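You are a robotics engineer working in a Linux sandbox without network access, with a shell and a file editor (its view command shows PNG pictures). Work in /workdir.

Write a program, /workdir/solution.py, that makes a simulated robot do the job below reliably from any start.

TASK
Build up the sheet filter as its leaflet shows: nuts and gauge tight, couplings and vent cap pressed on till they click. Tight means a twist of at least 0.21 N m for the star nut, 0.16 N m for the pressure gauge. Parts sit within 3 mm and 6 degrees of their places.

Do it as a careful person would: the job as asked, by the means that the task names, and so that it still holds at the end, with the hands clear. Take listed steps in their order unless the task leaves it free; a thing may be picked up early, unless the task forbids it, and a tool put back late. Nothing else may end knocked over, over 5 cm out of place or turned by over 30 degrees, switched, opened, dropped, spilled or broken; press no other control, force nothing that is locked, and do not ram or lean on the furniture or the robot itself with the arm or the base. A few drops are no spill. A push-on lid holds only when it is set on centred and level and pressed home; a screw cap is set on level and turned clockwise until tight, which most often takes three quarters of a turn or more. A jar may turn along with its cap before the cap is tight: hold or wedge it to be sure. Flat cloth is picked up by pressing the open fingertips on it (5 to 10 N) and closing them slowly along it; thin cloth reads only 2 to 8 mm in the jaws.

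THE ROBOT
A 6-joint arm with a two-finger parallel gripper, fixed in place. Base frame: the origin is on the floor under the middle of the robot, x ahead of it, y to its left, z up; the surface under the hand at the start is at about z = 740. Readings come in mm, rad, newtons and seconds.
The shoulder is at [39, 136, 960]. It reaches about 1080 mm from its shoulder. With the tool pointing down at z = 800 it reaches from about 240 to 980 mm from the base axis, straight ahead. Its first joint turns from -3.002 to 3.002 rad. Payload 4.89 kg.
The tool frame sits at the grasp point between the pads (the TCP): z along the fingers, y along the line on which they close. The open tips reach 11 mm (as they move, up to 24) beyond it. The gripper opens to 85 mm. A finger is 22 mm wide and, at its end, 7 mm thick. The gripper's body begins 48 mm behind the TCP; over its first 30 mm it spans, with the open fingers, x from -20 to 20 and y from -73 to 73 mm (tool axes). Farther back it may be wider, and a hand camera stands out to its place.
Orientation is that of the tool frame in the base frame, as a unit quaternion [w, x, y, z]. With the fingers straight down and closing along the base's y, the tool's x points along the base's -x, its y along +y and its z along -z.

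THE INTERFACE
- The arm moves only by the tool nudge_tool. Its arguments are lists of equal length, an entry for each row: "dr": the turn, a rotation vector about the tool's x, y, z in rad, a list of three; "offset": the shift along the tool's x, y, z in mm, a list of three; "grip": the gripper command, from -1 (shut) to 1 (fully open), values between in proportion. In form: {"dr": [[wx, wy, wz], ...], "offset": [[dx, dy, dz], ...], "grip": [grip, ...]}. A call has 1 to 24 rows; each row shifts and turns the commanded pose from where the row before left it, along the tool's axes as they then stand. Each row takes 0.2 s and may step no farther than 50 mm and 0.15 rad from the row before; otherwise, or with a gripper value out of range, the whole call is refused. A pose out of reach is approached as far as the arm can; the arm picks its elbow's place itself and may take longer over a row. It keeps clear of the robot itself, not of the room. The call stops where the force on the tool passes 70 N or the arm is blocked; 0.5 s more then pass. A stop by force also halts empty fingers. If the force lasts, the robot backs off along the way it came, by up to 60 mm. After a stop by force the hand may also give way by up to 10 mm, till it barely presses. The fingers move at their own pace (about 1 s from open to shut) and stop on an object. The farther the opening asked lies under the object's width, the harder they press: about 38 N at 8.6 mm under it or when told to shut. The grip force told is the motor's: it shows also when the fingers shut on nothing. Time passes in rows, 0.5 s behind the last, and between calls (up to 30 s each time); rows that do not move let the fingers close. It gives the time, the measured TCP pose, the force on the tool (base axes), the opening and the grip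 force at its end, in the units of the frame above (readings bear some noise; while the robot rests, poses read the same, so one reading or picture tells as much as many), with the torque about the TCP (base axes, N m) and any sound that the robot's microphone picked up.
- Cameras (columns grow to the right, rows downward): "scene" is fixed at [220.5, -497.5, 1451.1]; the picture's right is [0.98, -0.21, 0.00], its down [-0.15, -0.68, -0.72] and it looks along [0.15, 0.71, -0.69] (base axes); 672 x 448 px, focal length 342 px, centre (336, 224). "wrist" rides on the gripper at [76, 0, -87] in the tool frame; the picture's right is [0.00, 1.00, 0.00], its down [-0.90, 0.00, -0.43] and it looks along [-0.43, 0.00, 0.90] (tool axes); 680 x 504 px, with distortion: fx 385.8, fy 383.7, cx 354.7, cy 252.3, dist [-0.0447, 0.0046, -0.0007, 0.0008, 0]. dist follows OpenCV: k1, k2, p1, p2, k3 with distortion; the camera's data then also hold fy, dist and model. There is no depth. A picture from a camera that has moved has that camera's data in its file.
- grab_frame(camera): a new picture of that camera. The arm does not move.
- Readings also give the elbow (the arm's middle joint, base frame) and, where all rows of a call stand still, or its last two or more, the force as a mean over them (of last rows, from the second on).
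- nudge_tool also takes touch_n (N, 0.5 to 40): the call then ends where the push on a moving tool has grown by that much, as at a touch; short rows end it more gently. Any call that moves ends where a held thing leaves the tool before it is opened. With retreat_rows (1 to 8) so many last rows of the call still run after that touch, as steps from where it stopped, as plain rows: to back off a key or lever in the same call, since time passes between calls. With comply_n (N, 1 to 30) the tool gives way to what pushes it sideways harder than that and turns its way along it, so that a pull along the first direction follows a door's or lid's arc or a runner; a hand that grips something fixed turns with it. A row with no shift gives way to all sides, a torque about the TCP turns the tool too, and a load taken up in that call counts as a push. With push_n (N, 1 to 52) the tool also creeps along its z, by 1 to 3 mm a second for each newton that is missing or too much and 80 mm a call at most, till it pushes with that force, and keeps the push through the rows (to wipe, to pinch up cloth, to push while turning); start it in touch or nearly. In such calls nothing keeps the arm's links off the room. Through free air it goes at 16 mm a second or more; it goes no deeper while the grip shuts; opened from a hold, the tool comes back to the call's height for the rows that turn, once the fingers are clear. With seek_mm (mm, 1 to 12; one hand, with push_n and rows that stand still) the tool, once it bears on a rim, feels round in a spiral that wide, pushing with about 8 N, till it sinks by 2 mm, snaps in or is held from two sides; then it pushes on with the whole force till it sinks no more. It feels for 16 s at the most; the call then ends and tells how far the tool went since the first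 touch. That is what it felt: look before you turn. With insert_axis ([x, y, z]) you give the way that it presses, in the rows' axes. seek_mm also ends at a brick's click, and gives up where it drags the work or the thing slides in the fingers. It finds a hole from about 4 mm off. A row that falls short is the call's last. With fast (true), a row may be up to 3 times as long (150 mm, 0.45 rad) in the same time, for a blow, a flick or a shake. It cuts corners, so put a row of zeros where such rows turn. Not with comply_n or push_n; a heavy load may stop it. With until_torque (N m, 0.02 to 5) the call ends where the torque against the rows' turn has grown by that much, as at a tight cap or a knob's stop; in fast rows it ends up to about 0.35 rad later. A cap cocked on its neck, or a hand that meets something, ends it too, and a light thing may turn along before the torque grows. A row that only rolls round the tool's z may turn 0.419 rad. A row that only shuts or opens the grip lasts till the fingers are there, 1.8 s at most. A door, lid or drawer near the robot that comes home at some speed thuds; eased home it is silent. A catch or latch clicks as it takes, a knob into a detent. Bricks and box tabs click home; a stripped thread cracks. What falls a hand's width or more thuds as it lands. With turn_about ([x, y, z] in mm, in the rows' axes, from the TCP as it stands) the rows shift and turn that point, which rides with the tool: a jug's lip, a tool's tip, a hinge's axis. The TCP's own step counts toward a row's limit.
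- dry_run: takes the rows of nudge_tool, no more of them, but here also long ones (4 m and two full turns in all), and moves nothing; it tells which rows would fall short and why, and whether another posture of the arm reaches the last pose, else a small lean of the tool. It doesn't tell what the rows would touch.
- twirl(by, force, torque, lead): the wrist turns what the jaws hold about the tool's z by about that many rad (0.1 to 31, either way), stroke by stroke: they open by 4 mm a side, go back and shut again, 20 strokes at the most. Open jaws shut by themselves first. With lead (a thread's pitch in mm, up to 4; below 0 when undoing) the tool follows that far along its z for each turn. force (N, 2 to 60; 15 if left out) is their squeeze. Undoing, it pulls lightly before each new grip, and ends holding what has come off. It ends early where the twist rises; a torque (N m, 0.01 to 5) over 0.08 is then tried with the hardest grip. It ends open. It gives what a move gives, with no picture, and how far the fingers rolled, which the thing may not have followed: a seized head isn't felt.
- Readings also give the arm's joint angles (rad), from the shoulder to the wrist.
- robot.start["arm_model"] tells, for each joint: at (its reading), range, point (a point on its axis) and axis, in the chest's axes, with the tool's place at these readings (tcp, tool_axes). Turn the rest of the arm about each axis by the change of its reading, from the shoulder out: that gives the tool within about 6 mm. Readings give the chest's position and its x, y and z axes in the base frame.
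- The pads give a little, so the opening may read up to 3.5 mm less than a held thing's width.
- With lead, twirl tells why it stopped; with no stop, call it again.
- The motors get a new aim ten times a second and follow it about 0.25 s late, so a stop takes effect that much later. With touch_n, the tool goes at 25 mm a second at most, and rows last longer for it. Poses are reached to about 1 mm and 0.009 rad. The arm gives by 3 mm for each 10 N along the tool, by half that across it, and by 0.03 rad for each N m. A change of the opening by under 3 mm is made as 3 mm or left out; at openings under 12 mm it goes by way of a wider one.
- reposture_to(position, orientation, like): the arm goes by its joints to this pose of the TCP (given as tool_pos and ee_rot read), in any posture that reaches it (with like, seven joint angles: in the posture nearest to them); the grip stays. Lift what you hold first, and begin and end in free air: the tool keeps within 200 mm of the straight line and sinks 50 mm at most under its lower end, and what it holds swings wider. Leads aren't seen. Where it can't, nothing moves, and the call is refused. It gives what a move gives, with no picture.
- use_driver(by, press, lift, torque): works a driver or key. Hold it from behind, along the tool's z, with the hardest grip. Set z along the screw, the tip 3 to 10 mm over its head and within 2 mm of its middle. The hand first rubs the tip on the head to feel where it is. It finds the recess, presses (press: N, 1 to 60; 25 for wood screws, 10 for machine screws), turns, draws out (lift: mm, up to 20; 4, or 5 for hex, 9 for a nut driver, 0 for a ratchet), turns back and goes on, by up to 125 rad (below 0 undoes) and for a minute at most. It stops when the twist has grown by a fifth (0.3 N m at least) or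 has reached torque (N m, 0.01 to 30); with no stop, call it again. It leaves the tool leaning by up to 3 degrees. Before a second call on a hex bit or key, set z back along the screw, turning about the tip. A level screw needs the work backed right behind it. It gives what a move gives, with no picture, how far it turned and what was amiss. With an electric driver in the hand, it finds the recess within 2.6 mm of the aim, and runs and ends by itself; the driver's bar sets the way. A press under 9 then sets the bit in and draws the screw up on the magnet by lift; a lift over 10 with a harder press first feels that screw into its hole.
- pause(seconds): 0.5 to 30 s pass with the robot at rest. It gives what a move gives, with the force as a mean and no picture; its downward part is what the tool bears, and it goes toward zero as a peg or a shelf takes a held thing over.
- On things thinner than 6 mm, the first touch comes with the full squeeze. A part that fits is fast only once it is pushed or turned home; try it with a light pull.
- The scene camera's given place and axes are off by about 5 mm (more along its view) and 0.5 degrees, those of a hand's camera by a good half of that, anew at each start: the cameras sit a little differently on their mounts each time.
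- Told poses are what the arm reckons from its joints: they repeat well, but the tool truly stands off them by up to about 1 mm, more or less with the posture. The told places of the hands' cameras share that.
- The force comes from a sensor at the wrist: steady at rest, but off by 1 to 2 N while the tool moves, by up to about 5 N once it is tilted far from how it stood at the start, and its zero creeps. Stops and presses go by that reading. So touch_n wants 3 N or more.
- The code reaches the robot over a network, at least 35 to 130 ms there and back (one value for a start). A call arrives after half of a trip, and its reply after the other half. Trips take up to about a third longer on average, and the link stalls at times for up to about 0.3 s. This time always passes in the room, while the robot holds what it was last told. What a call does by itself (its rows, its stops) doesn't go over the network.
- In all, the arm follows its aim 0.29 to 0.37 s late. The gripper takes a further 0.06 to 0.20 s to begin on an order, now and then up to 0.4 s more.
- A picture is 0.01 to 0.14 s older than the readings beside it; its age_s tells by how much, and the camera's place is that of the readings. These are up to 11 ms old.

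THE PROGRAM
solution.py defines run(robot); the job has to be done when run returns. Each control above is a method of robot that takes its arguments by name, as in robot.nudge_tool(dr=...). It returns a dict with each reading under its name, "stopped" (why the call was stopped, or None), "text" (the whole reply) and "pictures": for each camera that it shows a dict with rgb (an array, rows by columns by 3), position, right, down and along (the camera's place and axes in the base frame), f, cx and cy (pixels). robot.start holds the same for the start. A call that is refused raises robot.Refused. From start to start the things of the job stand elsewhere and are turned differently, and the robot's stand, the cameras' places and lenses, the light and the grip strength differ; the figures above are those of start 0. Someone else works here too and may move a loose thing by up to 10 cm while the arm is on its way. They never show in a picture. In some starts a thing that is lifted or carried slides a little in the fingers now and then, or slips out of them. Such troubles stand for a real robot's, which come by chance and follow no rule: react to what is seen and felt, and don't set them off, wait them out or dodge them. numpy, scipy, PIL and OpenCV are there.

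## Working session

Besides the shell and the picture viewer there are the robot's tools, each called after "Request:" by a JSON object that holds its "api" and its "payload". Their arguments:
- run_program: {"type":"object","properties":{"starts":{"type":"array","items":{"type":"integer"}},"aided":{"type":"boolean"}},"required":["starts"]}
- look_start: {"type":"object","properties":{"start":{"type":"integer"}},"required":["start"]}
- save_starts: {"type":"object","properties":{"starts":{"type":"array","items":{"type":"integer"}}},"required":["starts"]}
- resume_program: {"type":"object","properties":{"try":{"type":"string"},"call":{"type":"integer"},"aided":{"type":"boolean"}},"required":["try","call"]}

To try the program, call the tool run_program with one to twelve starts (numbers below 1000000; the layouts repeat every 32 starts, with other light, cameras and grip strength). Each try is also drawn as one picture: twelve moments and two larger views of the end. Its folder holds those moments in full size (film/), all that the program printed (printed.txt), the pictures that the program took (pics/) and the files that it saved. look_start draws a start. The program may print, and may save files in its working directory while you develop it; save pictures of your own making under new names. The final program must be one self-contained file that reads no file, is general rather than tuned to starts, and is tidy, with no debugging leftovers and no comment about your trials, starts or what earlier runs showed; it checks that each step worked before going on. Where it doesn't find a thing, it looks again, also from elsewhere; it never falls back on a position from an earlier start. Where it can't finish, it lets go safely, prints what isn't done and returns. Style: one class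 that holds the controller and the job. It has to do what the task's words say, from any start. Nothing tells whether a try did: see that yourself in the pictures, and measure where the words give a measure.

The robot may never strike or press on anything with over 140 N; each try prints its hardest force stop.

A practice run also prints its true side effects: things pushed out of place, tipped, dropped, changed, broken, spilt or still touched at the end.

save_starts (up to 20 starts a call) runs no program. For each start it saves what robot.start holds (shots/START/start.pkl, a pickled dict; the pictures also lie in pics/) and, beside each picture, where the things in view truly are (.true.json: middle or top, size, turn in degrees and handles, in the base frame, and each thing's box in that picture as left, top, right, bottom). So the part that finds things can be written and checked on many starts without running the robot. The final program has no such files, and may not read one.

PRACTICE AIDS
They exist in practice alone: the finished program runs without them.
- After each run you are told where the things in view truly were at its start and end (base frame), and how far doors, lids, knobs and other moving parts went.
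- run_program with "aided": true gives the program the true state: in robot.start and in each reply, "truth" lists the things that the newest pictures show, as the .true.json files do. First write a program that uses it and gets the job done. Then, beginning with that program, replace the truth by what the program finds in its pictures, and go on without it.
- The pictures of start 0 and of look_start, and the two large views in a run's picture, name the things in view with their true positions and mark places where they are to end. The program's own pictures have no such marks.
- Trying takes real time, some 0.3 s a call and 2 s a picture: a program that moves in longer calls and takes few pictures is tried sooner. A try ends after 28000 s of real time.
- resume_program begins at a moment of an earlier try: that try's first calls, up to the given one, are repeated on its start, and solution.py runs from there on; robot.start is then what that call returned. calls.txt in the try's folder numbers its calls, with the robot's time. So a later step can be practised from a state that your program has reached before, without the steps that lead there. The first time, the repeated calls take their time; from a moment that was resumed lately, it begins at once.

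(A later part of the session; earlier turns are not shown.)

```bash
cd /workdir && sed -n 1,420p src/b_vision.py
```

```text
# ---------------------------------------------------------------- pictures

View = namedtuple("View", "origin axes camera soft tints weight")
Fit = namedtuple("Fit", "place axes hits mount")
CELL, ZONE_CORNER, ZONE_CELLS = 2.0, np.array([-620.0, -420.0, 0.0]), (600, 400)


def tints(rgb):
    """How much each pixel looks red, blue, yellow, white, black and dark, in 64ths, against the table's wood."""
    log = np.log(cv2.GaussianBlur(rgb, (0, 0), 0.6) + 12)
    colour = np.stack([log[..., 0] - log[..., 1], log[..., 1] - log[..., 2], log[..., 1]], -1)
    wood = colour[(np.abs(colour[..., :2] - 0.2).max(-1) < 0.12) & (colour[..., 2] > 4.2)]
    wood = np.median(wood, 0) if len(wood) > 5000 else np.float32([0.2, 0.2, 4.9])
    warm, gold, light = np.moveaxis(colour - wood, -1, 0)
    blue = ramp(-warm - gold, 0.55, 0.75)
    grey = ramp(-warm - gold, 0.12, 0.25) * (1 - blue)
    found = {"red": ramp(warm - np.maximum(gold, 0), 0.17, 0.35), "blue": blue,
             "yellow": ramp(gold - 0.5 * np.maximum(warm, 0), 0.12, 0.3), "white": grey * ramp(light, -0.2, 0.1),
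             "black": np.maximum(grey * ramp(-light, -0.1, 0.2), ramp(-light, 0.8, 1.2)), "dark": 5.7 - log.max(-1)}
    return {name: np.uint8(np.clip(64 * image + 0.5, 0, 255)) for name, image in found.items()}


def shade(view, tint):
    return view.tints[tint] / np.float32(64)


def make_view(picture, mount):
    """A wrist picture without its distortion; weight is zero on the open fingers and toward the horizon."""
    size = picture["rgb"].shape[1::-1]
    camera = np.array([[picture["f"], 0, picture["cx"]], [0, picture.get("fy", picture["f"]), picture["cy"]], [0, 0, 1]])
    maps = cv2.initUndistortRectifyMap(camera, np.array(picture.get("dist", np.zeros(5)), float), None, camera, size,
                                       cv2.CV_32FC1)
    rgb = cv2.remap(picture["rgb"], *maps, cv2.INTER_CUBIC, borderMode=cv2.BORDER_REPLICATE).astype(np.float32)
    axes = np.column_stack([picture["right"], picture["down"], picture["along"]])
    rays = np.dstack([*np.meshgrid(*map(np.arange, size)), np.ones(size[::-1])]) @ np.linalg.inv(camera).T
    weight = ramp(-(rays @ axes[2]) / length(rays), 0.35, 0.6) * ((rays[..., 1] < 0.12) | (np.abs(rays[..., 0]) < 0.28))
    view = View(np.array(picture["position"], float), axes, camera, np.sqrt(rgb + 4), tints(rgb), np.float32(weight))
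    return remount(view, mount)


def remount(view, mount):
    return view._replace(origin=view.origin + view.axes @ mount[:3], axes=view.axes @ turn(mount[3:6]))


def project(view, points):
    local = (points - view.origin) @ view.axes @ view.camera.T
    return np.clip(local[..., :2] / np.maximum(local[..., 2:], 1.0), -5000, 5000)


def unproject(view, pixel, height):
    ray = view.axes @ np.linalg.solve(view.camera, [*pixel, 1])
    return view.origin + ray * (height - view.origin[2]) / min(ray[2], -1e-3)


def lookup(image, pixels, how=cv2.INTER_LINEAR):
    rows = np.float32(pixels).reshape(-1, pixels.shape[-2], 2)
    return cv2.remap(image, rows, None, how).reshape(pixels.shape[:-1] + image.shape[2:])


def best_views(views, place, radius, count=3):
    """The views that show the place and most of what is round it, the fullest and sharpest first."""
    around = place + ring(0, 0, 0, radius, 12)[:, :3]
    shown = np.array([lookup(view.weight, project(view, around)).mean() for view in views])
    merit = shown ** 3 / [length(view.origin - place) for view in views]
    return [views[k] for k in np.argsort(-merit)[:count] if shown[k] > 0.7]


def mosaic(views, tint, frame, height):
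    """The mean of a tint over the views, on a level plane round the filter, and how much the views weigh there."""
    total = 0
    for view in views:
        plane = np.column_stack([CELL * frame.axes[:, :2], frame.place + frame.axes @ ZONE_CORNER + height * UP - view.origin])
        total += cv2.warpPerspective(cv2.merge([shade(view, tint) * view.weight, view.weight]),
                                     view.camera @ view.axes.T @ plane, ZONE_CELLS, flags=cv2.WARP_INVERSE_MAP + 1)
    return total[..., 0] / (total[..., 1] + 1e-9), total[..., 1]


def patches(views, tint, radius, frame, top):
    """Places up to a height at which the views agree on a round patch of the tint, the clearest first."""
    heights, contrast = np.arange(4.0, top, 4.0), []
    for height in heights:
        mean, weight = mosaic(views, tint, frame, height)
        seen = np.float32(weight > 0.05)
        inner, outer = (cv2.GaussianBlur(mean * seen, (0, 0), blur) / (cv2.GaussianBlur(seen, (0, 0), blur) + 1e-6)
                        for blur in (0.5 * radius / CELL, 1.4 * radius / CELL))
        contrast.append((inner - outer) * ramp(weight, 0.7, 1.4) - 0.0005 * height)
    best, level = np.max(contrast, 0), np.argmax(contrast, 0)
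    rows, columns = np.nonzero((best > 0.2) & (best == cv2.dilate(best, np.ones((int(radius) // 2 * 2 + 3,) * 2))))
    local = ZONE_CORNER + np.column_stack([CELL * columns, CELL * rows, heights[level[rows, columns]]])
    return (frame.place + local @ frame.axes.T)[np.argsort(-best[rows, columns])]


def find_edges(view, points, tangents, normals, span):
    """Pixels of the first clear edge met along each normal, the normals in the picture, and which were found."""
    at = project(view, points)
    along = project(view, points + tangents) - at
    across = along[:, ::-1] * [1, -1] / (length(along)[:, None] + 1e-9)
    scale = np.sum((project(view, points + normals) - at) * across, 1)
    across *= np.sign(scale)[:, None]
    reach = np.clip(np.abs(scale) * span, 2.0, 30.0)
    steps = np.arange(-reach.max() - 1, reach.max() + 1.01, 0.25)
    line = at[:, None] + steps[None, :, None] * across[:, None]
    profile = sum(lookup(view.soft, line + k * across[:, None, ::-1] * [1, -1], cv2.INTER_CUBIC) for k in (-1, 0, 1)) / 3
    slope = length(np.gradient(cv2.GaussianBlur(profile, (13, 1), 2.0), axis=1)) * 4
    middle = slope[:, 1:-1] * (np.abs(steps[1:-1]) <= reach[:, None])
    peak = (middle >= slope[:, :-2]) & (middle > slope[:, 2:]) & (middle > 0.3)
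    peak &= middle >= 0.4 * (middle * peak).max(1, keepdims=True)
    i, k = np.arange(len(at)), peak.argmax(1) + 1
    left, top, right = slope[i, k - 1], slope[i, k], slope[i, k + 1]
    shift = steps[k] + 0.125 * np.clip((left - right) / np.minimum(left - 2 * top + right, -1e-6), -1, 1)
    inside = np.all((at > 4) & (at < np.array(view.weight.shape[::-1]) - 5), 1)
    return at + shift[:, None] * across, across, peak.any(1) & inside


def solve(residual, x, spread, scale):
    """Robust Gauss-Newton fit of x, which the given spreads hold near zero."""
    for _ in range(4):
        r = residual(x)
        jacobian = np.column_stack([(residual(x + step) - r) * 1e3 for step in np.diag(spread * 1e-3)])
        weight = 1 / (1 + (r / scale) ** 2) ** 2
        normal = jacobian.T @ (jacobian * weight[:, None]) + np.eye(len(x))
        x = x - spread * np.linalg.solve(normal, jacobian.T @ (r * weight) + x / spread)
    return x


def fit_outline(views, outline, place, axes, spread, spans):
    """Lays an outline on the pictures' edges, looking as far as each span in turn. As far as spread lets each, it
    fits the shift (3), the turn (3), the outline's growth and, if spread goes on, the camera's mount (6)."""
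    spread = np.array(spread, float) + 1e-6
    x = np.zeros(len(spread))

    def posed(x):
        turned = axes @ turn(x[3:6])
        normals = outline[:, 3:] @ turned.T
        return place + axes @ x[:3] + outline[:, :3] @ turned.T + x[6] * normals, turned[:, 2], normals

    def mounted(x):
        return [remount(view, x[7:]) for view in views] if len(x) > 7 else views

    def residual(x):
        points = posed(x)[0]
        return np.concatenate([np.sum((project(view, points) - edges) * across, 1) * clear
                               for view, (edges, across, clear) in zip(mounted(x), found)])

    for span in spans:
        points, up, normals = posed(x)
        found = [find_edges(view, points, np.cross(up, normals), normals, span) for view in mounted(x)]
        x = solve(residual, x, spread, max(0.8, 0.6 * span * views[0].camera[0, 0] / length(place - views[0].origin)))
    hits = np.concatenate([clear for _, _, clear in found]) & (np.abs(residual(x)) < 1.0)
    return Fit(place + axes @ x[:3], axes @ turn(x[3:6]), hits.mean(), x[7:])


def edge_field(soft):
    """Per pixel the doubled direction of the colour's change as a complex number, of size 1 on a clear edge."""
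    soft = cv2.GaussianBlur(soft, (0, 0), 0.8)
    change = cv2.Sobel(soft, -1, 1, 0, scale=1 / 8) + 1j * cv2.Sobel(soft, -1, 0, 1, scale=1 / 8)
    strength = np.sum(np.abs(change) ** 2, -1)
    return np.sum(change ** 2, -1) / (cv2.dilate(strength, np.ones((3, 3))) + 0.1)


def edge_marks(view, points, tangents):
    """The pixels of edge points, and the factors that turn the edge field there into agreement."""
    at = project(view, points)
    along = (project(view, points + tangents) - at) @ [1, 1j]
    return at, -(np.conj(along) / (np.abs(along) + 1e-9)) ** 2


def find_base(view):
    """The filter's frame from its red and blue disc, or None."""
    discs = []
    for tint in ("red", "blue"):
        _, _, stats, middles = cv2.connectedComponentsWithStats(np.uint8(shade(view, tint) * view.weight > 0.4))
        discs.append([unproject(view, middle, TABLE + 31) for area, middle in zip(stats[:, 4], middles) if 30 < area < 2500])
    fits = []
    for red, blue in product(*discs):
        if abs(length(blue - red) - 120) < 14:
            axes = turn(UP * bearing(blue - red))
            fits.append(fit_outline([view], BASE_EDGES, (red + blue) / 2 - axes @ [0, -74, 31], axes,
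                                    [8, 8, 4, 0, 0, 0.08, 0.3], (12, 7, 4, 2)))
    return max((fit for fit in fits if fit.hits > 0.5), key=lambda fit: fit.hits, default=None)


def find_leaflet(views, frame):
    """The middle of the leaflet's front edge on the table, and its axes."""
    white, weight = mosaic(views, "white", frame, 0)
    best = None
    for angle in np.radians(np.arange(-6, 6.1, 1)):
        local = turn(UP * angle)
        columns, rows, _ = np.moveaxis((np.dstack([*np.meshgrid(*[np.arange(-115, 116)] * 2), np.zeros((231, 231))]) @ local), -1, 0)
        inner, outer = (np.abs(columns) < 105) & (rows > 0) & (rows < 8), (np.abs(columns) < 113) & (rows > -4) & (rows < 8)
        score = cv2.filter2D(white * (weight > 0.3), -1, np.float32(2.5 * inner - 1.5 * outer) / inner.sum())
        row, column = np.unravel_index(score.argmax(), score.shape)
        if best is None or score.max() > best.score:
            place = frame.place + frame.axes @ (ZONE_CORNER + [CELL * column, CELL * row, 0])
            best = Part("leaflet", place, frame.axes @ local, score.max())
    return best


def dark_spots(view, count=80):
    """The rays to the clearest small dark spots of a picture, each so long that it sinks by 1."""
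    spots = 0
    for blur in (2, 3.2, 5):
        dark = cv2.GaussianBlur(shade(view, "dark"), (0, 0), blur)
        xx, yy, xy = (cv2.Sobel(dark, -1, *order, scale=blur ** 2 / 4) for order in ((2, 0), (0, 2), (1, 1)))
        spots = np.maximum(spots, -(xx + yy) / 2 - np.hypot((xx - yy) / 2, xy))
    rows, columns = np.nonzero((spots > 0.02) & (spots == cv2.dilate(spots, np.ones((9, 9)))) & (view.weight > 0))
    rays = np.column_stack([columns, rows, np.ones(len(rows))]) @ (view.axes @ np.linalg.inv(view.camera)).T
    return (rays / -rays[:, 2:])[np.argsort(-spots[rows, columns])[:count]]


def is_facing(normal, sight):
    return np.vecdot(normal, sight) > 0.35 * length(sight)


def guess_faces(view, top):
    """Poses of a flat part's face, up to a height, that put its holes on two dark spots and its rim on edges."""
    field = edge_field(cv2.GaussianBlur(view.soft, (0, 0), 3))
    field, rim, guesses = cv2.merge([field.real, -field.imag]), FLAT_RIM[::3], []
    pitch, roll = np.radians(np.arange(-48, 49, 6)), np.radians(np.arange(-90, 91, 10))[:, None]
    rise, run = HOLE_SPACING * np.sin(pitch), HOLE_SPACING * np.cos(pitch)
    for a, b in combinations(dark_spots(view), 2):
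        along, aside = b @ (b - a) / length(b - a), np.cross(b, b - a)[2] / length(b - a)
        depth = (rise * along + np.sqrt(np.maximum(run ** 2 - (rise * aside) ** 2, 0))) / length(b - a)
        holes = view.origin + np.array([depth[:, None] * a, (depth - rise)[:, None] * b])
        holes = holes[:, (holes[..., 2].min(0) > TABLE - 8) & (holes[..., 2].max(0) < TABLE + top), None]
        if not holes.size:
            continue
        places, x = holes.mean(0), (holes[1] - holes[0]) / length(holes[1] - holes[0])[..., None]
        level = heading(bearing(x) + np.pi / 2)
        y = level * np.cos(roll) + np.cross(x, level) * np.sin(roll)
        frames = np.stack(np.broadcast_arrays(x, y, np.cross(x, y)), -2)
        at, factor = edge_marks(view, places[:, None] + rim[:, :3] @ frames, np.cross(UP, rim[:, 3:]) @ frames)
        agreement = np.vecdot(lookup(field, at), np.stack([factor.real, factor.imag], -1)).mean(-1)
        agreement *= is_facing(frames[..., 2, :], view.origin - places)
        i, j = np.unravel_index(agreement.argmax(), agreement.shape)
        guesses.append(Part("face", places[i, 0], frames[i, j].T, agreement[i, j]))
    return sorted((guess for guess in guesses if guess.score > 0.3), key=lambda guess: -guess.score)[:8]


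def find_flats(views, top):
    """Sheets, plates and the cover, level or leaning, as far as two views or more show their face."""
    found = []
    for view in views:
        for guess in guess_faces(view, top):
            if any(length(guess.place - part.place) < 25 and part.score > 0.85 for part in found):
                continue
            fit = fit_outline([view], FLAT_FACE, guess.place, guess.axes, [5, 5, 15, 0.25, 0.15, 0.05, 0.3], (7, 5, 3, 2, 1))
            facing = [other for other in views if is_facing(fit.axes[:, 2], other.origin - fit.place)]
            seen = best_views(facing, fit.place, 45)
            if len(seen) < 2 or fit.hits < 0.45:
                continue
            fit = fit_outline(seen, FLAT_FACE, fit.place, fit.axes, [3, 3, 4, 0.15, 0.05, 0.03, 0.3], (4, 2.5, 1.5, 1))
            kind = flat_kind(seen, fit)
            if fit.hits > 0.6:
                found.append(settled(Part(kind, fit.place - SHAPES[kind].height * fit.axes[:, 2], fit.axes, fit.hits)))
    return found


def flat_kind(views, fit):
    """Plates tell by their colour, the cover by its nipple."""
    face = fit.place + oblong(0, 0, 0, 80, 40, 8)[:, :3] @ fit.axes.T
    for tint in ("blue", "red"):
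        if np.mean([lookup(shade(view, tint), project(view, face)) for view in views]) > 0.3:
            return tint + " plate"
    nipple = fit.place + np.vstack([ring(0, 0, z, 3, 8) for z in (2, 6, 10)])[:, :3] @ fit.axes.T
    contrast = [length(lookup(view.soft, project(view, nipple)) - np.median(lookup(view.soft, project(view, face)), 0))
                for view in views]
    return "cover" if np.mean(contrast) > 2.5 else "sheet"


def close_up(view, place):
    """The view turned toward a place and scaled to 0.7 mm a pixel there, with its edge field as the picture."""
    along = (place - view.origin) / length(place - view.origin)
    axes = view.axes @ Rotation.align_vectors([along @ view.axes], [UP])[0].as_matrix()
    focal = length(place - view.origin) / 0.7
    camera = np.array([[focal, 0, 70], [0, focal, 70], [0, 0, 1]])
    soft = cv2.warpPerspective(view.soft, camera @ axes.T @ view.axes @ np.linalg.inv(view.camera), (141, 141),
                               flags=cv2.INTER_CUBIC, borderMode=cv2.BORDER_REPLICATE)
    return view._replace(axes=axes, camera=camera, soft=edge_field(soft))


def seen_edges(shape, circles, eye):
    """The points and tangents of a turned part's rims and flanks that show from eye, all in the part's frame."""
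    rows = [np.hstack([circles[:, :3], np.cross(UP, circles[:, 3:])])]
    radii, tops = np.array(shape.profile).T
    for radius, low, top in zip(radii, [0, *tops], tops):
        for flank in radius * heading(bearing(eye) + np.array([-1, 1]) * np.arccos(min(radius / length(eye[:2]), 1))):
            rows.append([[*flank[:2], z, *UP] for z in np.arange(low + 1, top, 2 / (length(eye[:2]) / length(eye) + 0.01))])
    rows = np.vstack(rows)
    ray = rows[:, None, :3] + np.arange(1.5, 40, 1.5)[:, None] * eye / length(eye)
    solid = np.array([0, *(radii - 0.4), 0])
    solid[-2] -= shape.ripple
    hidden = length(ray[..., :2]) < solid[np.searchsorted([0.2, *(tops - 0.2)], ray[..., 2])]
    return np.hsplit(rows[~hidden.any(1)], 2)


def match_turned(views, kind, place, floors):
    """The pose near a place, out of those in which a turned part can lie, that explains the most edges."""
    shape = SHAPES[kind]
    middle, place = shape.grip * UP, np.array([*place[:2], max(place[2] - 3, TABLE + 10)])
    circles = np.vstack(rims(shape) + [ring(0, 0, z, radius, 14) for radius, z in shape.bores])
    crops = [close_up(view, place) for view in views]
    windows = [np.lib.stride_tricks.sliding_window_view(crop.soft, (41, 41)) for crop in crops]
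    places = place + np.stack(np.meshgrid(*[np.arange(-9.6, 9.7, 0.8)] * 2, np.arange(-11, 11.1)), -1).reshape(-1, 3)
    shifts = [np.clip(np.rint(project(crop, places)).astype(int) - 50, 0, 40) for crop in crops]
    best, most, above_floor = None, -np.inf, -lift_needed(places[:, None], 0, floors, 0)
    for tilt in shape.rests:
        yaws = np.arange(0, 360, 10) if tilt % 180 else np.arange(0, 60 if shape.ripple else 1, 10)
        for yaw in yaws:
            axes = Rotation.from_euler("ZYZ", [yaw, tilt, 30], degrees=True).as_matrix()
            total, count = 0, 0
            for crop, window, shift in zip(crops, windows, shifts):
                points, tangents = seen_edges(shape, circles, (crop.origin - place) @ axes + middle)
                at, factor = edge_marks(crop, place + (points - middle) @ axes.T, tangents @ axes.T)
                columns, rows = np.clip(np.rint(at).astype(int) - 20, 0, 100).T
                total += np.tensordot(factor, window[rows, columns], 1).real[shift[:, 1], shift[:, 0]]
                count += len(at)
            aloft = above_floor + ((hull(shape) - middle) @ axes[2]).min()
            merit = (total / count - 0.08 * ramp(aloft, 1.5, 3) - (aloft < -1.5 - shape.ripple) - 0.2) * np.sqrt(count)
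            k = merit.argmax()
            if merit[k] > most:
                best, most = Part(kind, places[k] - axes @ middle, axes, total[k] / count), merit[k]
    return best


def find_turned(views, kind, place, boxes):
    """The turned part near a place, if its edges and its colour show there."""
    shape, seen = SHAPES[kind], best_views(views, place, 18)
    if len(seen) < 2:
        return None
    part = match_turned(seen, kind, place, [block for block in boxes if min(block[2:4]) > 5.5])
    body = middle_of(part) + np.array(list(product((-0.22, 0, 0.22), repeat=3))) * shape.width
    colour = max(np.mean(lookup(shade(view, shape.cues[0][0]), project(view, body))) for view in seen)
    part = part._replace(score=part.score + 0.2 * min(colour, 0.6))
    return settled(part) if part.score > 0.38 else None
```

```bash
cd /workdir && cat src/c_arm.py
```

```text
# ---------------------------------------------------------------- the arm and what is in its way

PIVOT, MAST = np.array([60.0, 0.0, 960.0]), np.array([-95.0, -172.0, 960.0])
UPPER_ARM, FOREARM, SIDE_STEP, WRIST_LINK, HAND = 425.0, 392.0, 134.0, 100.0, 242.0
STRETCH, ROLL_LIMIT, CAMERA = 813.0, 2.97, np.array([76.0, 0.0, -87.0])
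Posture = namedtuple("Posture", "azimuth distance height pitch lean roll")


def hand_axes(yaw, tilt=0.0):
    """Tool axes with x toward yaw and the fingers down, then tilted about the closing line to point toward yaw."""
    ahead, tilt = heading(np.asarray(yaw + 0.0 * tilt)), np.asarray(tilt + 0.0 * yaw)[..., None]
    x, z = ahead * np.cos(tilt) + UP * np.sin(tilt), ahead * np.sin(tilt) - UP * np.cos(tilt)
    return np.stack([x, np.cross(z, x), z], -1)


def tip_reach(opening):
    return np.sqrt(57.1 ** 2 - (opening / 2 - 4.9) ** 2) - 32.0


def posture_of(place, axes):
    """The arm's azimuth, the wrist's distance and height from the shoulder, and the hand's pitch, lean and roll."""
    x, z = axes[..., 0], axes[..., 2]
    wrist = place - HAND * z - PIVOT
    azimuth = bearing(wrist) - np.arcsin(np.minimum(SIDE_STEP / length(wrist[..., :2]), 1))
    ahead = heading(azimuth)
    pitch = np.arctan2(np.vecdot(z, ahead), -z[..., 2])
    link = -ahead * np.cos(pitch)[..., None] - UP * np.sin(pitch)[..., None]
    joint = wrist + WRIST_LINK * link
    return Posture(azimuth, np.vecdot(joint, ahead), joint[..., 2], pitch, np.arcsin(np.vecdot(z, np.cross(UP, ahead))),
                   np.arctan2(np.vecdot(np.cross(link, x), z), np.vecdot(link, x)))


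def axes_of(posture):
    ahead = heading(posture.azimuth)
    pitch, lean, roll = (angle[..., None] for angle in posture[3:])
    link = -np.cos(pitch) * ahead - np.sin(pitch) * UP
    z = np.cos(lean) * (np.sin(pitch) * ahead - np.cos(pitch) * UP) + np.sin(lean) * np.cross(UP, ahead)
    x = np.cos(roll) * link + np.sin(roll) * np.cross(z, link)
    return np.stack([x, np.cross(z, x), z], -1)


def elbow_of(posture):
    """The elbow's distance and height from the shoulder."""
    span = np.hypot(posture.distance, posture.height)
    rise = np.arctan2(posture.height, posture.distance) + np.arccos(
        np.clip((UPPER_ARM ** 2 + span ** 2 - FOREARM ** 2) / (2 * UPPER_ARM * span), -1, 1))
    return UPPER_ARM * np.cos(rise), UPPER_ARM * np.sin(rise)


def clear_of_body(posture):
    """Whether the arm keeps off its own shoulder and off the mast on its stand."""
    ahead = heading(posture.azimuth)
    along, aside = ahead @ (MAST - PIVOT), np.cross(UP, ahead) @ (MAST - PIVOT)
    gap = np.hypot(np.maximum(np.minimum(elbow_of(posture)[0], 0) - along, 0), aside - np.clip(aside, 0, 140))
    return (gap > 125) & (posture.distance > 150)


def within_reach(places, axes):
    posture = posture_of(places, axes)
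    return (np.hypot(posture.distance, posture.height) < STRETCH) & (abs(posture.roll) < ROLL_LIMIT) & clear_of_body(posture)


def hand_balls(opening):
    """The gripper and its camera as balls (x, y, z, radius) in the tool's frame."""
    half, tip = opening / 2, tip_reach(opening)
    finger = [(x, half + y, tip - z, 0) for x, y, z in product((-11, 0, 11), (0, 7.5), (0, 12, 24))]
    finger += [(x, y, z, radius) for x in (-8, 8) for y, z, radius in (
        (half + 7, tip - 28, 4), (half + 5, tip - 36, 6), (half + 14, tip - 38, 6), (half + 22, tip - 50, 9),
        (half + 16, tip - 62, 10), (half / 2 + 38, -62, 11), (half / 8 + 54, -78, 13), (0, -62, 13), (28, -66, 13))]
    body = [(0, 0, z, 40) for z in (-120, -155, -195)] + [(0, 0, -242, 48), (50, 0, -112, 14)]
    boxes = [(79, 8, -96, 18), (-46, 10, -95, 16)]
    return np.array(finger + boxes + [(x, -y, z, radius) for x, y, z, radius in finger + boxes] + body)


def robot_balls(places, axes, opening, load=()):
    """The hand, the points of its load and the arm's links as balls, for each of many poses."""
    hand = np.vstack([hand_balls(opening), *([*point, 0] for point in load)])
    posture = posture_of(places, axes)
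    ahead = heading(posture.azimuth)
    left, (out, up) = np.cross(UP, ahead), elbow_of(posture)
    upper = out[:, None] * ahead + up[:, None] * UP
    elbow, wrist = PIVOT + upper, PIVOT + posture.distance[:, None] * ahead + posture.height[:, None] * UP
    links = [(wrist + side * left, radius) for side, radius in ((0, 74), (65, 68), (SIDE_STEP, 64))]
    links += [(elbow + side * left, 78) for side in (0, 70, 140)]
    links += [(elbow + (wrist - elbow) * share, 72) for share in np.linspace(0.12, 0.88, 8)]
    links += [(PIVOT + 138 * left + upper * share, 72) for share in np.linspace(0.5, 0.9, 5)]
    centres = np.concatenate([places[:, None] + hand[:, :3] @ np.swapaxes(axes, 1, 2),
                              np.stack([centre for centre, _ in links], 1)], 1)
    return centres, np.concatenate([hand[:, 3], [radius for _, radius in links]])


def box(frame, x, y, long, wide, top):
    """An upright block on the table: its middle, the direction and half of its length, half its width, its top."""
    middle = frame.place + frame.axes @ [x, y, 0]
    return middle[:2], heading(bearing(frame.axes[:, 0]))[:2], long / 2, wide / 2, TABLE + top


def part_boxes(part):
    """Blocks that cover a part as it lies: a leaning one in slices."""
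    shape = SHAPES[part.kind]
    points = hull(shape)
    along = part.axes[:, 2 if shape.profile and abs(part.axes[2, 2]) < 0.9 else 0]
    frame = Part(part.kind, part.place * [1, 1, 0] + TABLE * UP, turn(UP * bearing(along)), 0)
    slices = [points] if shape.profile else [points[abs(points[:, 0] - x) < 17] for x in np.linspace(-48.75, 48.75, 4)]
    if part.kind == "cover":
        slices.append(ring(0, 0, 25, 4, 4)[:, :3])
    boxes = []
    for piece in slices:
        local = (part.place + piece @ part.axes.T - frame.place) @ frame.axes
        low, high = local.min(0), local.max(0)
        boxes.append(box(frame, *(low + high)[:2] / 2, *(high - low)[:2], high[2]))
    return boxes


def beyond(points, block):
    """How far points lie past a block's ends and sides; below 0 between them."""
    middle, along, half_long, half_wide, _ = block
    return abs((points[..., :2] - middle) @ np.array([along, [-along[1], along[0]]]).T) - [half_long, half_wide]


def gap_to(points, block):
    """The level distance of points from a block."""
    return length(np.maximum(beyond(points, block), 0))


def hindrance(points, shifts, boxes):
    """How much deeper than now the points would stand in any of the blocks after each shift."""
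    def depth(points, block):
        return np.minimum(2 - beyond(points, block).max(-1), block[-1] - points[..., 2]).max(-1).clip(0)

    near = [block for block in boxes if gap_to(points, block).min() < length(shifts).max()]
    return np.max([depth(points + shifts[..., None, :], block) - depth(points, block) for block in near] + [0 * shifts[..., 0]], 0)


def lift_needed(centres, radii, boxes, margin):
    """How far each set of balls has to rise to clear the table and the blocks by the margin; below 0 if it does."""
    radii = np.broadcast_to(radii + margin, centres.shape[:-1])
    sunk = radii - centres[..., 2]
    lift = TABLE + sunk
    for block in boxes:
        middle, _, half_long, half_wide, top = block
        near = (top + sunk > 0) & (abs(centres[..., 0] - middle[0]) < half_long + half_wide + radii)
        gap, radius = gap_to(centres[near], block), radii[near]
        above = top + sunk[near] - radius + np.sqrt(np.maximum(radius ** 2 - gap ** 2, 0))
        lift[near] = np.maximum(lift[near], np.where(gap <= radius, above, -np.inf))
    return lift.max(-1)


def holds_of(part):
    """Where the jaws can close on a part, the usual place first: the middle and width there, the hand's roll about the
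    part's x, how far the tips go past the middle, and the points of each side that the pads can meet."""
    shape = SHAPES[part.kind]
    if shape.profile:
        lows = [0] + [top for _, top in shape.profile]
        sides = [np.linspace(low, top, 12)[None, :, None] * UP for low, top in zip(lows, lows[1:])]
        usual = np.searchsorted(lows, shape.grip) - 1
        holds = [(shape.grip * UP, shape.width, 0, shape.bite, sides[usual])]
        return holds + [((lows[-1] - 6) * UP, 2 * shape.profile[-1][0], 0, shape.bite, sides[-1])] * int(usual < len(sides) - 1)
    sides = np.array(list(product(np.linspace(-60, 60, 31), (-26, 26), np.linspace(0, shape.height, 4))))
    sides, slope = np.array([sides[sides[:, 1] == y] for y in (-26, 26)]), np.arctan2(part.axes[2, 1], part.axes[2, 2])
    rolls = [0] + [roll for roll in (-slope / 3, -slope / 1.5, -slope) if 0.05 < abs(roll) < 0.6]
    return [(shape.grip * UP, shape.width * np.cos(roll) + shape.height * abs(np.sin(roll)), roll,
             shape.bite + 26 * abs(np.sin(roll)), sides) for roll in rolls]


def grip_depth(sides, width, place, axes):
    """How deep the sides of a part lie within the pads, for tool poses in the part's frame."""
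    local = (sides[:, None] - place[:, None]) @ axes
    return np.minimum(11 - abs(local[..., 0]), tip_reach(width) - local[..., 2]).max(2).min(0)
```

```bash
cd /workdir && sed -n 1,340p src/d_job.py
```

```text
# ---------------------------------------------------------------- the job

# x, y, seat: where the part's foot ends in the filter's frame; post: the top of what it goes over; yaw: the
# direction of the tool's x there; finish: how it is made fast.
Step = namedtuple("Step", "kind x y seat post yaw finish")
STACK = [("sheet", 38), ("blue plate", 42), ("sheet", 54), ("red plate", 58), ("sheet", 70), ("blue plate", 74),
         ("sheet", 86), ("cover", 90)]
STEPS = [Step(kind, 0, 0, seat, 128, 0, "lay") for kind, seat in STACK] + [
    Step("collar", 52, 0, 104, 128, 0, "lay"), Step("collar", -52, 0, 104, 128, 0, "lay"),
    Step("nut", 52, 0, 113, 128, 0, "twirl"), Step("nut", -52, 0, 113, 128, 0, "twirl"),
    Step("gauge", 0, -74, 30, 39.5, np.pi / 2, "screw"), Step("vent cap", 0, 0, 104, 115, 0, "press"),
    Step("blue coupling", 60, -74, 30, 44, np.pi / 2, "press"), Step("red coupling", -60, -74, 30, 44, np.pi / 2, "press")]
NUT_TWIST, GAUGE_TWIST, THREAD_PITCH, PRESSES = 0.32, 0.24, 1.25, (28, 40, 52, 52)
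SURVEY_HEIGHT, TRIES = 1075.0, 14
# width: the part's between the jaws; depth: how far it lies within the pads; pitch: the fingers' angle to the part's
# axis; square: the part can be mounted from this grasp.
Grasp = namedtuple("Grasp", "place axes opening width depth pitch square")


class FilterBuilder:
    """Finds the filter and its parts with the wrist camera and puts them together. A step that goes wrong raises
    RuntimeError and is begun again from a new look."""

    def __init__(self, robot):
        self.robot, self.state, self.troubles = robot, robot.start, (RuntimeError, robot.Refused)
        self.aim, self.aim_axes = self.pose()
        self.opening = 85.0
        self.mount = np.zeros(6)
        self.base = self.leaflet = self.held = None
        self.loose, self.fitted, self.rails = [], [], []
        self.zone, self.clicked = None, False
        self.setbacks, self.fumbles, self.chance = 0, 0, np.random.default_rng(0)

    # ------------------------------------------------------------ moving

    def pose(self):
        w, x, y, z = self.state["ee_rot"]
        return np.array(self.state["tool_pos"], float), Rotation.from_quat([x, y, z, w]).as_matrix()

    def follow(self, poses, step=40.0, **options):
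        """Leads the tool through the poses, keeping track of its aim; tells whether it got to the last one."""
        rows, (place, axes) = [], (self.aim, self.aim_axes)
        for goal, goal_axes in poses:
            twist = rotvec(axes.T @ goal_axes)
            count = int(max(length(goal - place) / step, length(twist) / 0.145)) + 1
            rows += [(place + (goal - place) * share, axes @ turn(twist * share)) for share in np.arange(1, count + 1) / count]
            place, axes = goal, goal_axes
        for first in range(0, len(rows), 24):
            turns, shifts, start = [], [], self.aim
            for place, axes in rows[first:first + 24]:
                turns.append(rotvec(self.aim_axes.T @ axes).tolist())
                shifts.append((self.aim_axes.T @ (place - self.aim)).tolist())
                self.aim, self.aim_axes = place, axes
            grip = [float(np.clip(self.opening / 42.5 - 1, -1, 1))] * len(turns)
            self.state = self.robot.nudge_tool(dr=turns, offset=shifts, grip=grip, **options)
            self.clicked |= "heard: snap" in self.state["text"]
            arrived = self.track_aim(start, options)
            self.check_hold()
            if not arrived:
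                return False
        return True

    def track_aim(self, start, options):
        """Brings the aim in line with the measured pose after a call; tells whether the call ran to its end."""
        place, axes = self.pose()
        way = self.aim - start
        if self.state["stopped"] and "touch_n" in options and length(way) > 0.01:
            self.aim = start + way * ((place - start) @ way) / (way @ way)
        miss, twist = place - self.aim, rotvec(self.aim_axes.T @ axes)
        if length(miss) > 4 or length(twist) > 0.04 or "push_n" in options:
            self.aim, self.aim_axes = place, axes
            return False
        if not options and length(self.state["contact_force"]) < 3:
            self.aim = self.aim + miss * (1 if length(miss) > 1.5 else 0.2)
            self.aim_axes = self.aim_axes @ turn(twist * (1 if length(twist) > 0.012 else 0.2))
        return not self.state["stopped"]

    def check_hold(self):
        if self.held and (self.state["gripper_force"] < 3 or "left the tool" in (self.state["stopped"] or "")):
            kind = self.held.kind
            self.let_go(fallen=True)
            raise RuntimeError(f"the {kind} slipped out of the fingers")

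    def slide(self, place, axes=None, **options):
        return self.follow([(place, self.aim_axes if axes is None else axes)], **options)

    def set_jaws(self, opening):
        self.opening = opening
        self.slide(self.aim)

    def travel(self, place, axes, opening=None):
        """Goes to a pose round or over what is in the way, setting the jaws once they are clear; a load is kept low."""
        opening = self.opening if opening is None else opening
        margin, stride = (14, 22) if self.held else (28, 30)
        load = self.held.place + hull(SHAPES[self.held.kind]) @ self.held.axes.T if self.held else ()
        start, end = np.array(posture_of(self.aim, self.aim_axes)), np.array(posture_of(place, axes))
        way, boxes, routes = place - self.aim, self.obstacles() + self.fence(22), []
        for bend in (0, 0.2, -0.2, 0.45, -0.45):
            count = int(max(length(way[:2]) * (1 + abs(bend)) / stride, np.abs(end - start)[3:].max() / 0.13)) + 1
            share = np.linspace(0, 1, count + 1)[:, None]
            places = self.aim + way * share + np.cross(UP, way) * bend * np.sin(np.pi * share)
            if self.held:
                places[1:-1, 2] = min(self.aim[2], place[2])
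            turns = axes_of(Posture(*(start + (end - start) * share).T))
            for _ in range(3):
                lift = lift_needed(*robot_balls(places, turns, opening, load), boxes, margin)
                places[:, 2] += np.maximum(lift, 0)
            apart = np.abs(np.subtract.outer(*[np.arange(count + 1)] * 2))
            places[:, 2] = np.max(places[:, 2] - 35 * np.maximum(apart - 1, 0), 1)
            posture = posture_of(places, turns)
            too_far = np.maximum(posture.distance - np.sqrt(np.maximum(STRETCH ** 2 - posture.height ** 2, 0)), 0)
            places -= too_far[:, None] * heading(posture.azimuth)
            effort = np.sum(places[:, 2] - min(self.aim[2], place[2]) + 40 + 20 * too_far + 1e3 * ~clear_of_body(posture))
            routes.append((effort, list(zip(places, turns))))
        route = min(routes, key=lambda route: route[0])[1]
        if opening != self.opening and route[0][0][2] > self.aim[2] + 1:
            self.follow(route[:1])
        self.opening = opening
        self.follow(route + [(place, axes)], step=1.6 * stride)
        if self.state["stopped"] or length(self.aim - place) > 4 or length(rotvec(self.aim_axes.T @ axes)) > 0.04:
            raise RuntimeError("the arm did not get where it was sent: " + (self.state["stopped"] or "out of reach"))

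    # ------------------------------------------------------------ what stands on the table

    def obstacles(self, without=None):
        boxes = list(self.rails)
        if self.base:
            boxes += [box(self.base, *size) for size in BASE_BLOCKS]
        if self.leaflet:
            boxes += [box(self.leaflet, 0, (y + 168) / 2, 426, 168 - y, min(1.75 * y + 16, 266)) for y in range(-2, 150, 6)]
            boxes.append(box(self.leaflet, 0, 150, 426, 96, 130))
        for part in self.loose + self.fitted:
            if part is not without:
                boxes += part_boxes(part)
        return boxes

    def fence(self, litter=0):
        """Blocks for whatever stands to the left and right of the job's own things, or lies unseen among them."""
        if self.zone is None:
            return []
        sides = [box(self.base, edge + side * 540, 0, 1000, 2000, 75) for edge, side in zip(self.zone[:, 0], (-1, 1))]
        sides += [box(self.leaflet, side * 1030, 170, 1000, 260, 266) for side in (-1, 1)]
        return sides + [box(self.base, 0, 0, 2000, 2000, litter)] * (litter > 0)

    def goal(self, step):
        return Part(step.kind, self.base.place + self.base.axes @ [step.x, step.y, step.seat], self.base.axes, 1)

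    def mounting_axes(self, step):
        options = hand_axes(bearing(self.base.axes[:, 0]) + step.yaw + np.array([0, np.pi]))
        return options[np.abs(posture_of(self.goal(step).place, options).roll).argmin()]

    def forget(self, part):
        self.loose = [other for other in self.loose if other is not part]

    def let_go(self, fallen=False):
        """Notes that the held part is no longer held, and where it should be now."""
        place, axes = self.pose()
        part = self.held._replace(place=place + axes @ self.held.place, axes=axes @ self.held.axes, score=np.inf)
        if fallen:
            part = part._replace(place=np.array([*part.place[:2], TABLE]))
        self.loose.append(part)
        self.held = None
        return part

    # ------------------------------------------------------------ looking

    def snap(self):
        return make_view(self.robot.grab_frame(camera="wrist")["pictures"]["wrist"], self.mount)

    def overlook(self, target):
        """A view of a place on the table from above everything on it, in a list that is empty if the arm cannot go there."""
        azimuth, distance = bearing(target - PIVOT), length((target - PIVOT)[:2]) - 15
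        near = np.clip(distance, 450, 810)
        place = np.array([*(PIVOT + near * heading(azimuth))[:2], SURVEY_HEIGHT])
        axes = hand_axes(azimuth + np.pi, np.arctan2(near - distance, SURVEY_HEIGHT - TABLE))
        if not within_reach(place, axes):
            return []
        try:
            self.travel(place, axes, 85)
        except RuntimeError as trouble:
            print(f"A view is left out: {trouble}")
            return []
        return [self.snap()]

    def survey(self):
        """Overlapping views of the table round the filter, on arcs about the arm that lie otherwise each time."""
        views, azimuth = [], bearing(self.base.place - PIVOT)
        further, aside = self.chance.random(2) if self.leaflet else (0.5, 0.5)
        for arc, distance in enumerate(np.arange(200, 1000, 140) + 140 * further):
            swing = (np.arange(-5, 5) + (aside + arc / 2) % 1) * min(330 / distance, 0.8)
            for target in PIVOT + distance * heading(azimuth + swing[::(-1) ** arc]):
                x, y, _ = (target - self.base.place) @ self.base.axes
                if -620 < x < 520 and -440 < y < 350 and abs(bearing(target - PIVOT) - azimuth) < 2:
                    views += self.overlook(target)
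        return views

    def look_at(self, target, distance, prefer, side=UP):
        """Two views of a place from a side, with the tool as near to the preferred axes as is free."""
        axes = hand_axes(*np.radians(list(product(range(0, 360, 10), range(-35, 56, 5)))).T)
        cost = length(rotvec(prefer.T @ axes)) + 6 * (1 + axes[..., 2] @ side)
        boxes = self.obstacles()
        offsets = np.array([[15, y, distance] for y in (0.2 * distance + 25, -0.2 * distance - 25)])
        for offset in offsets:
            places = target - axes @ offset
            sight = places[:, None] + np.linspace(CAMERA, offset, 20)[:-2] @ np.swapaxes(axes, 1, 2)
            cost += 100 * ~within_reach(places, axes) + 2 * (lift_needed(sight, 0, boxes, 6) > 0)
            cost += np.maximum(lift_needed(*robot_balls(places, axes, 85), boxes, 12), 0)
        if cost.min() >= 100:
            return []
        views, best = [], axes[cost.argmin()]
        for offset in offsets:
            self.travel(target - best @ offset, best, 85)
            views.append(self.snap())
        return views

    def slants(self):
        """Three sides from which to look past the stack, the manifold's first."""
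        return (heading(np.radians([-90, 30, 150])) + UP) @ self.base.axes.T / np.sqrt(2)

    def find_filter(self):
        found = find_base(make_view(self.state["pictures"]["wrist"], self.mount))
        self.slide(np.array([*self.aim[:2], max(self.aim[2], SURVEY_HEIGHT)]))
        azimuth = bearing(self.aim - PIVOT)
        for distance, aside in product((690, 480, 900), (0, 0.4, 0.8, -0.4, -0.8, 1.2, -1.2)):
            for view in [] if found else self.overlook(PIVOT + distance * heading(azimuth + aside)):
                found = find_base(view)
        if not found:
            raise RuntimeError("the filter is nowhere to be seen")
        self.base = Part("base", np.array([*found.place[:2], TABLE]), found.axes, found.hits)

    def calibrate(self, far_views):
        """Measures the filter's place and how the camera sits on its mount together, from views all round."""
        last = self.mounting_axes(STEPS[0])
        middle = self.base.place + self.base.axes @ [0, -30, 0]
        turns = [turn(UP * k * np.pi / 2) @ last for k in range(4)]
        views = []
        for k, axes in enumerate(sorted(turns, key=lambda axes: posture_of(middle, axes).roll)):
            place = middle + axes @ [(-10, 60, -215), (-10, -60, -250), (-10, -60, -215), (-10, 60, -250)][k]
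            if within_reach(place, axes):
                self.travel(place, axes)
                views.append(self.snap())
        self.travel(self.base.place + last @ [0, 0, -185], last)
        views.append(self.snap())
        fit = self.base
        for outline, spans, far in ((BASE_EDGES, (12, 8, 5, 3, 2), []), (BASE_MARKS, (2.5, 1.5, 1), far_views)):
            seen = [remount(view, self.mount) for view in views + best_views(far, middle + 50 * UP, 70)]
            fit = fit_outline(seen, outline, fit.place, fit.axes, [6, 6, 0, 0, 0, 0.03, 0.3, 3, 3, 6] + [0.005] * 3, spans)
            self.mount = self.mount + fit.mount
        if fit.hits < 0.6:
            self.mount = np.zeros(6)
            raise RuntimeError("the filter could not be measured")
        self.base = Part("base", fit.place, fit.axes, fit.hits)

    def detect(self, views, kind, boxes, top):
        """The parts of a kind that the views show outside the given blocks, the clearest first."""
        def clear(places, depth=7):
            return lift_needed(places[..., None, :], 0, boxes, 0) < depth

        shape = SHAPES[kind]
        if shape.profile:
            places = [patches(views, tint, radius, self.base, top) for tint, radius in shape.cues]
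            found = [find_turned(views, kind, place, boxes) for cued in places for place in cued[clear(cued)][:14]]
        else:
            found = [part for part in find_flats(views, top)
                     if part.kind == kind and clear(part.place + shape.height * part.axes[:, 2], -1.5)]
        parts = []
        for part in sorted(filter(None, found), key=lambda part: -part.score):
            if clear(middle_of(part)) and all(length(middle_of(part) - middle_of(other)) > 14 for other in parts):
                parts.append(part)
        return parts

    def take_stock(self, views, top):
        """Maps the leaflet and every part that is still to be fitted."""
        self.leaflet, self.loose = find_leaflet(views, self.base), []
        wanted = [step.kind for step in STEPS[len(self.fitted):]]
        for kind in dict.fromkeys(wanted):
            self.loose += self.detect(views, kind, self.obstacles(), top)[:wanted.count(kind)]
        if self.zone is None:
            points = np.vstack([part.place + hull(SHAPES[part.kind]) @ part.axes.T for part in self.loose] + [self.base.place])
            local = (points - self.base.place) @ self.base.axes
            self.zone = np.array([local.min(0), local.max(0)])
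            self.rails = [box(part, x, 0, 9, 84, 12) for part in self.loose for x in (-30, 30)
                          if part.kind == "sheet" and part.place[2] > TABLE + 6]

    def inspect(self, part, distance, prefer, side):
        """Looks for a part round its place on the map, and puts the map right if it is seen."""
        target = middle_of(part)
        views = self.look_at(target, distance, prefer, side)
        known = [middle_of(other) for other in self.loose + self.fitted if other is not part and other.kind == part.kind]
        found = [seen for seen in (self.detect(views, part.kind, self.obstacles(part), 144) if views else ())
                 if all(length(middle_of(seen) - other) > 8 for other in known)]
        if not found:
            return None
        seen = max(found, key=lambda other: other.score - length(middle_of(other) - target) / 2000)._replace(score=part.score)
        self.forget(part)
        self.loose.append(seen)
        return seen

    def look_closely(self, part):
        grasps = self.grasps(part)
        return self.inspect(part, 120, grasps[0].axes if grasps else self.aim_axes,
                            UP if SHAPES[part.kind].profile or part.axes[2, 2] > 0.9 else part.axes[:, 2])

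    def locate(self, kind):
        """A part of the kind as seen from close by. Where it is not, the search widens to the whole table."""
        for whole_table in (False, True):
            if whole_table:
                views = self.survey()
                for side in self.slants():
                    views += self.look_at(self.base.place + 40 * UP, 250, self.aim_axes, side)
                self.take_stock(views, 144)
            parts = [part for part in self.loose if part.kind == kind]
            if not parts:
                continue
            part = max(parts, key=lambda part: part.score + (length(part.place - self.base.place) < 130))
            seen = self.look_closely(part)
            if seen and length(seen.place - part.place) < 50:
                return seen
            for side in (UP, *self.slants()):
                part = seen or part
                seen = seen or self.inspect(part, 250, self.aim_axes, side)
                if seen:
                    part, seen = seen, self.look_closely(seen)
                    if seen or not SHAPES[kind].profile:
                        return seen or part
        raise RuntimeError(f"no {kind} is to be seen")

    # ------------------------------------------------------------ choosing how to take a part

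    def grasps(self, part, without=None):
        """The ways in which the hand can take a part as it lies, the best first."""
        boxes, found = self.obstacles(without or part), []
        for k, hold in enumerate(holds_of(part)):
            found += self.grasps_at(part, boxes, k == 0, *hold)
        return [grasp for _, grasp in sorted(found, key=lambda entry: entry[0])]

    def grasps_at(self, part, boxes, usual, middle, width, roll, bite, sides):
        """The free grasps at one of a part's holds, each with its cost."""
```

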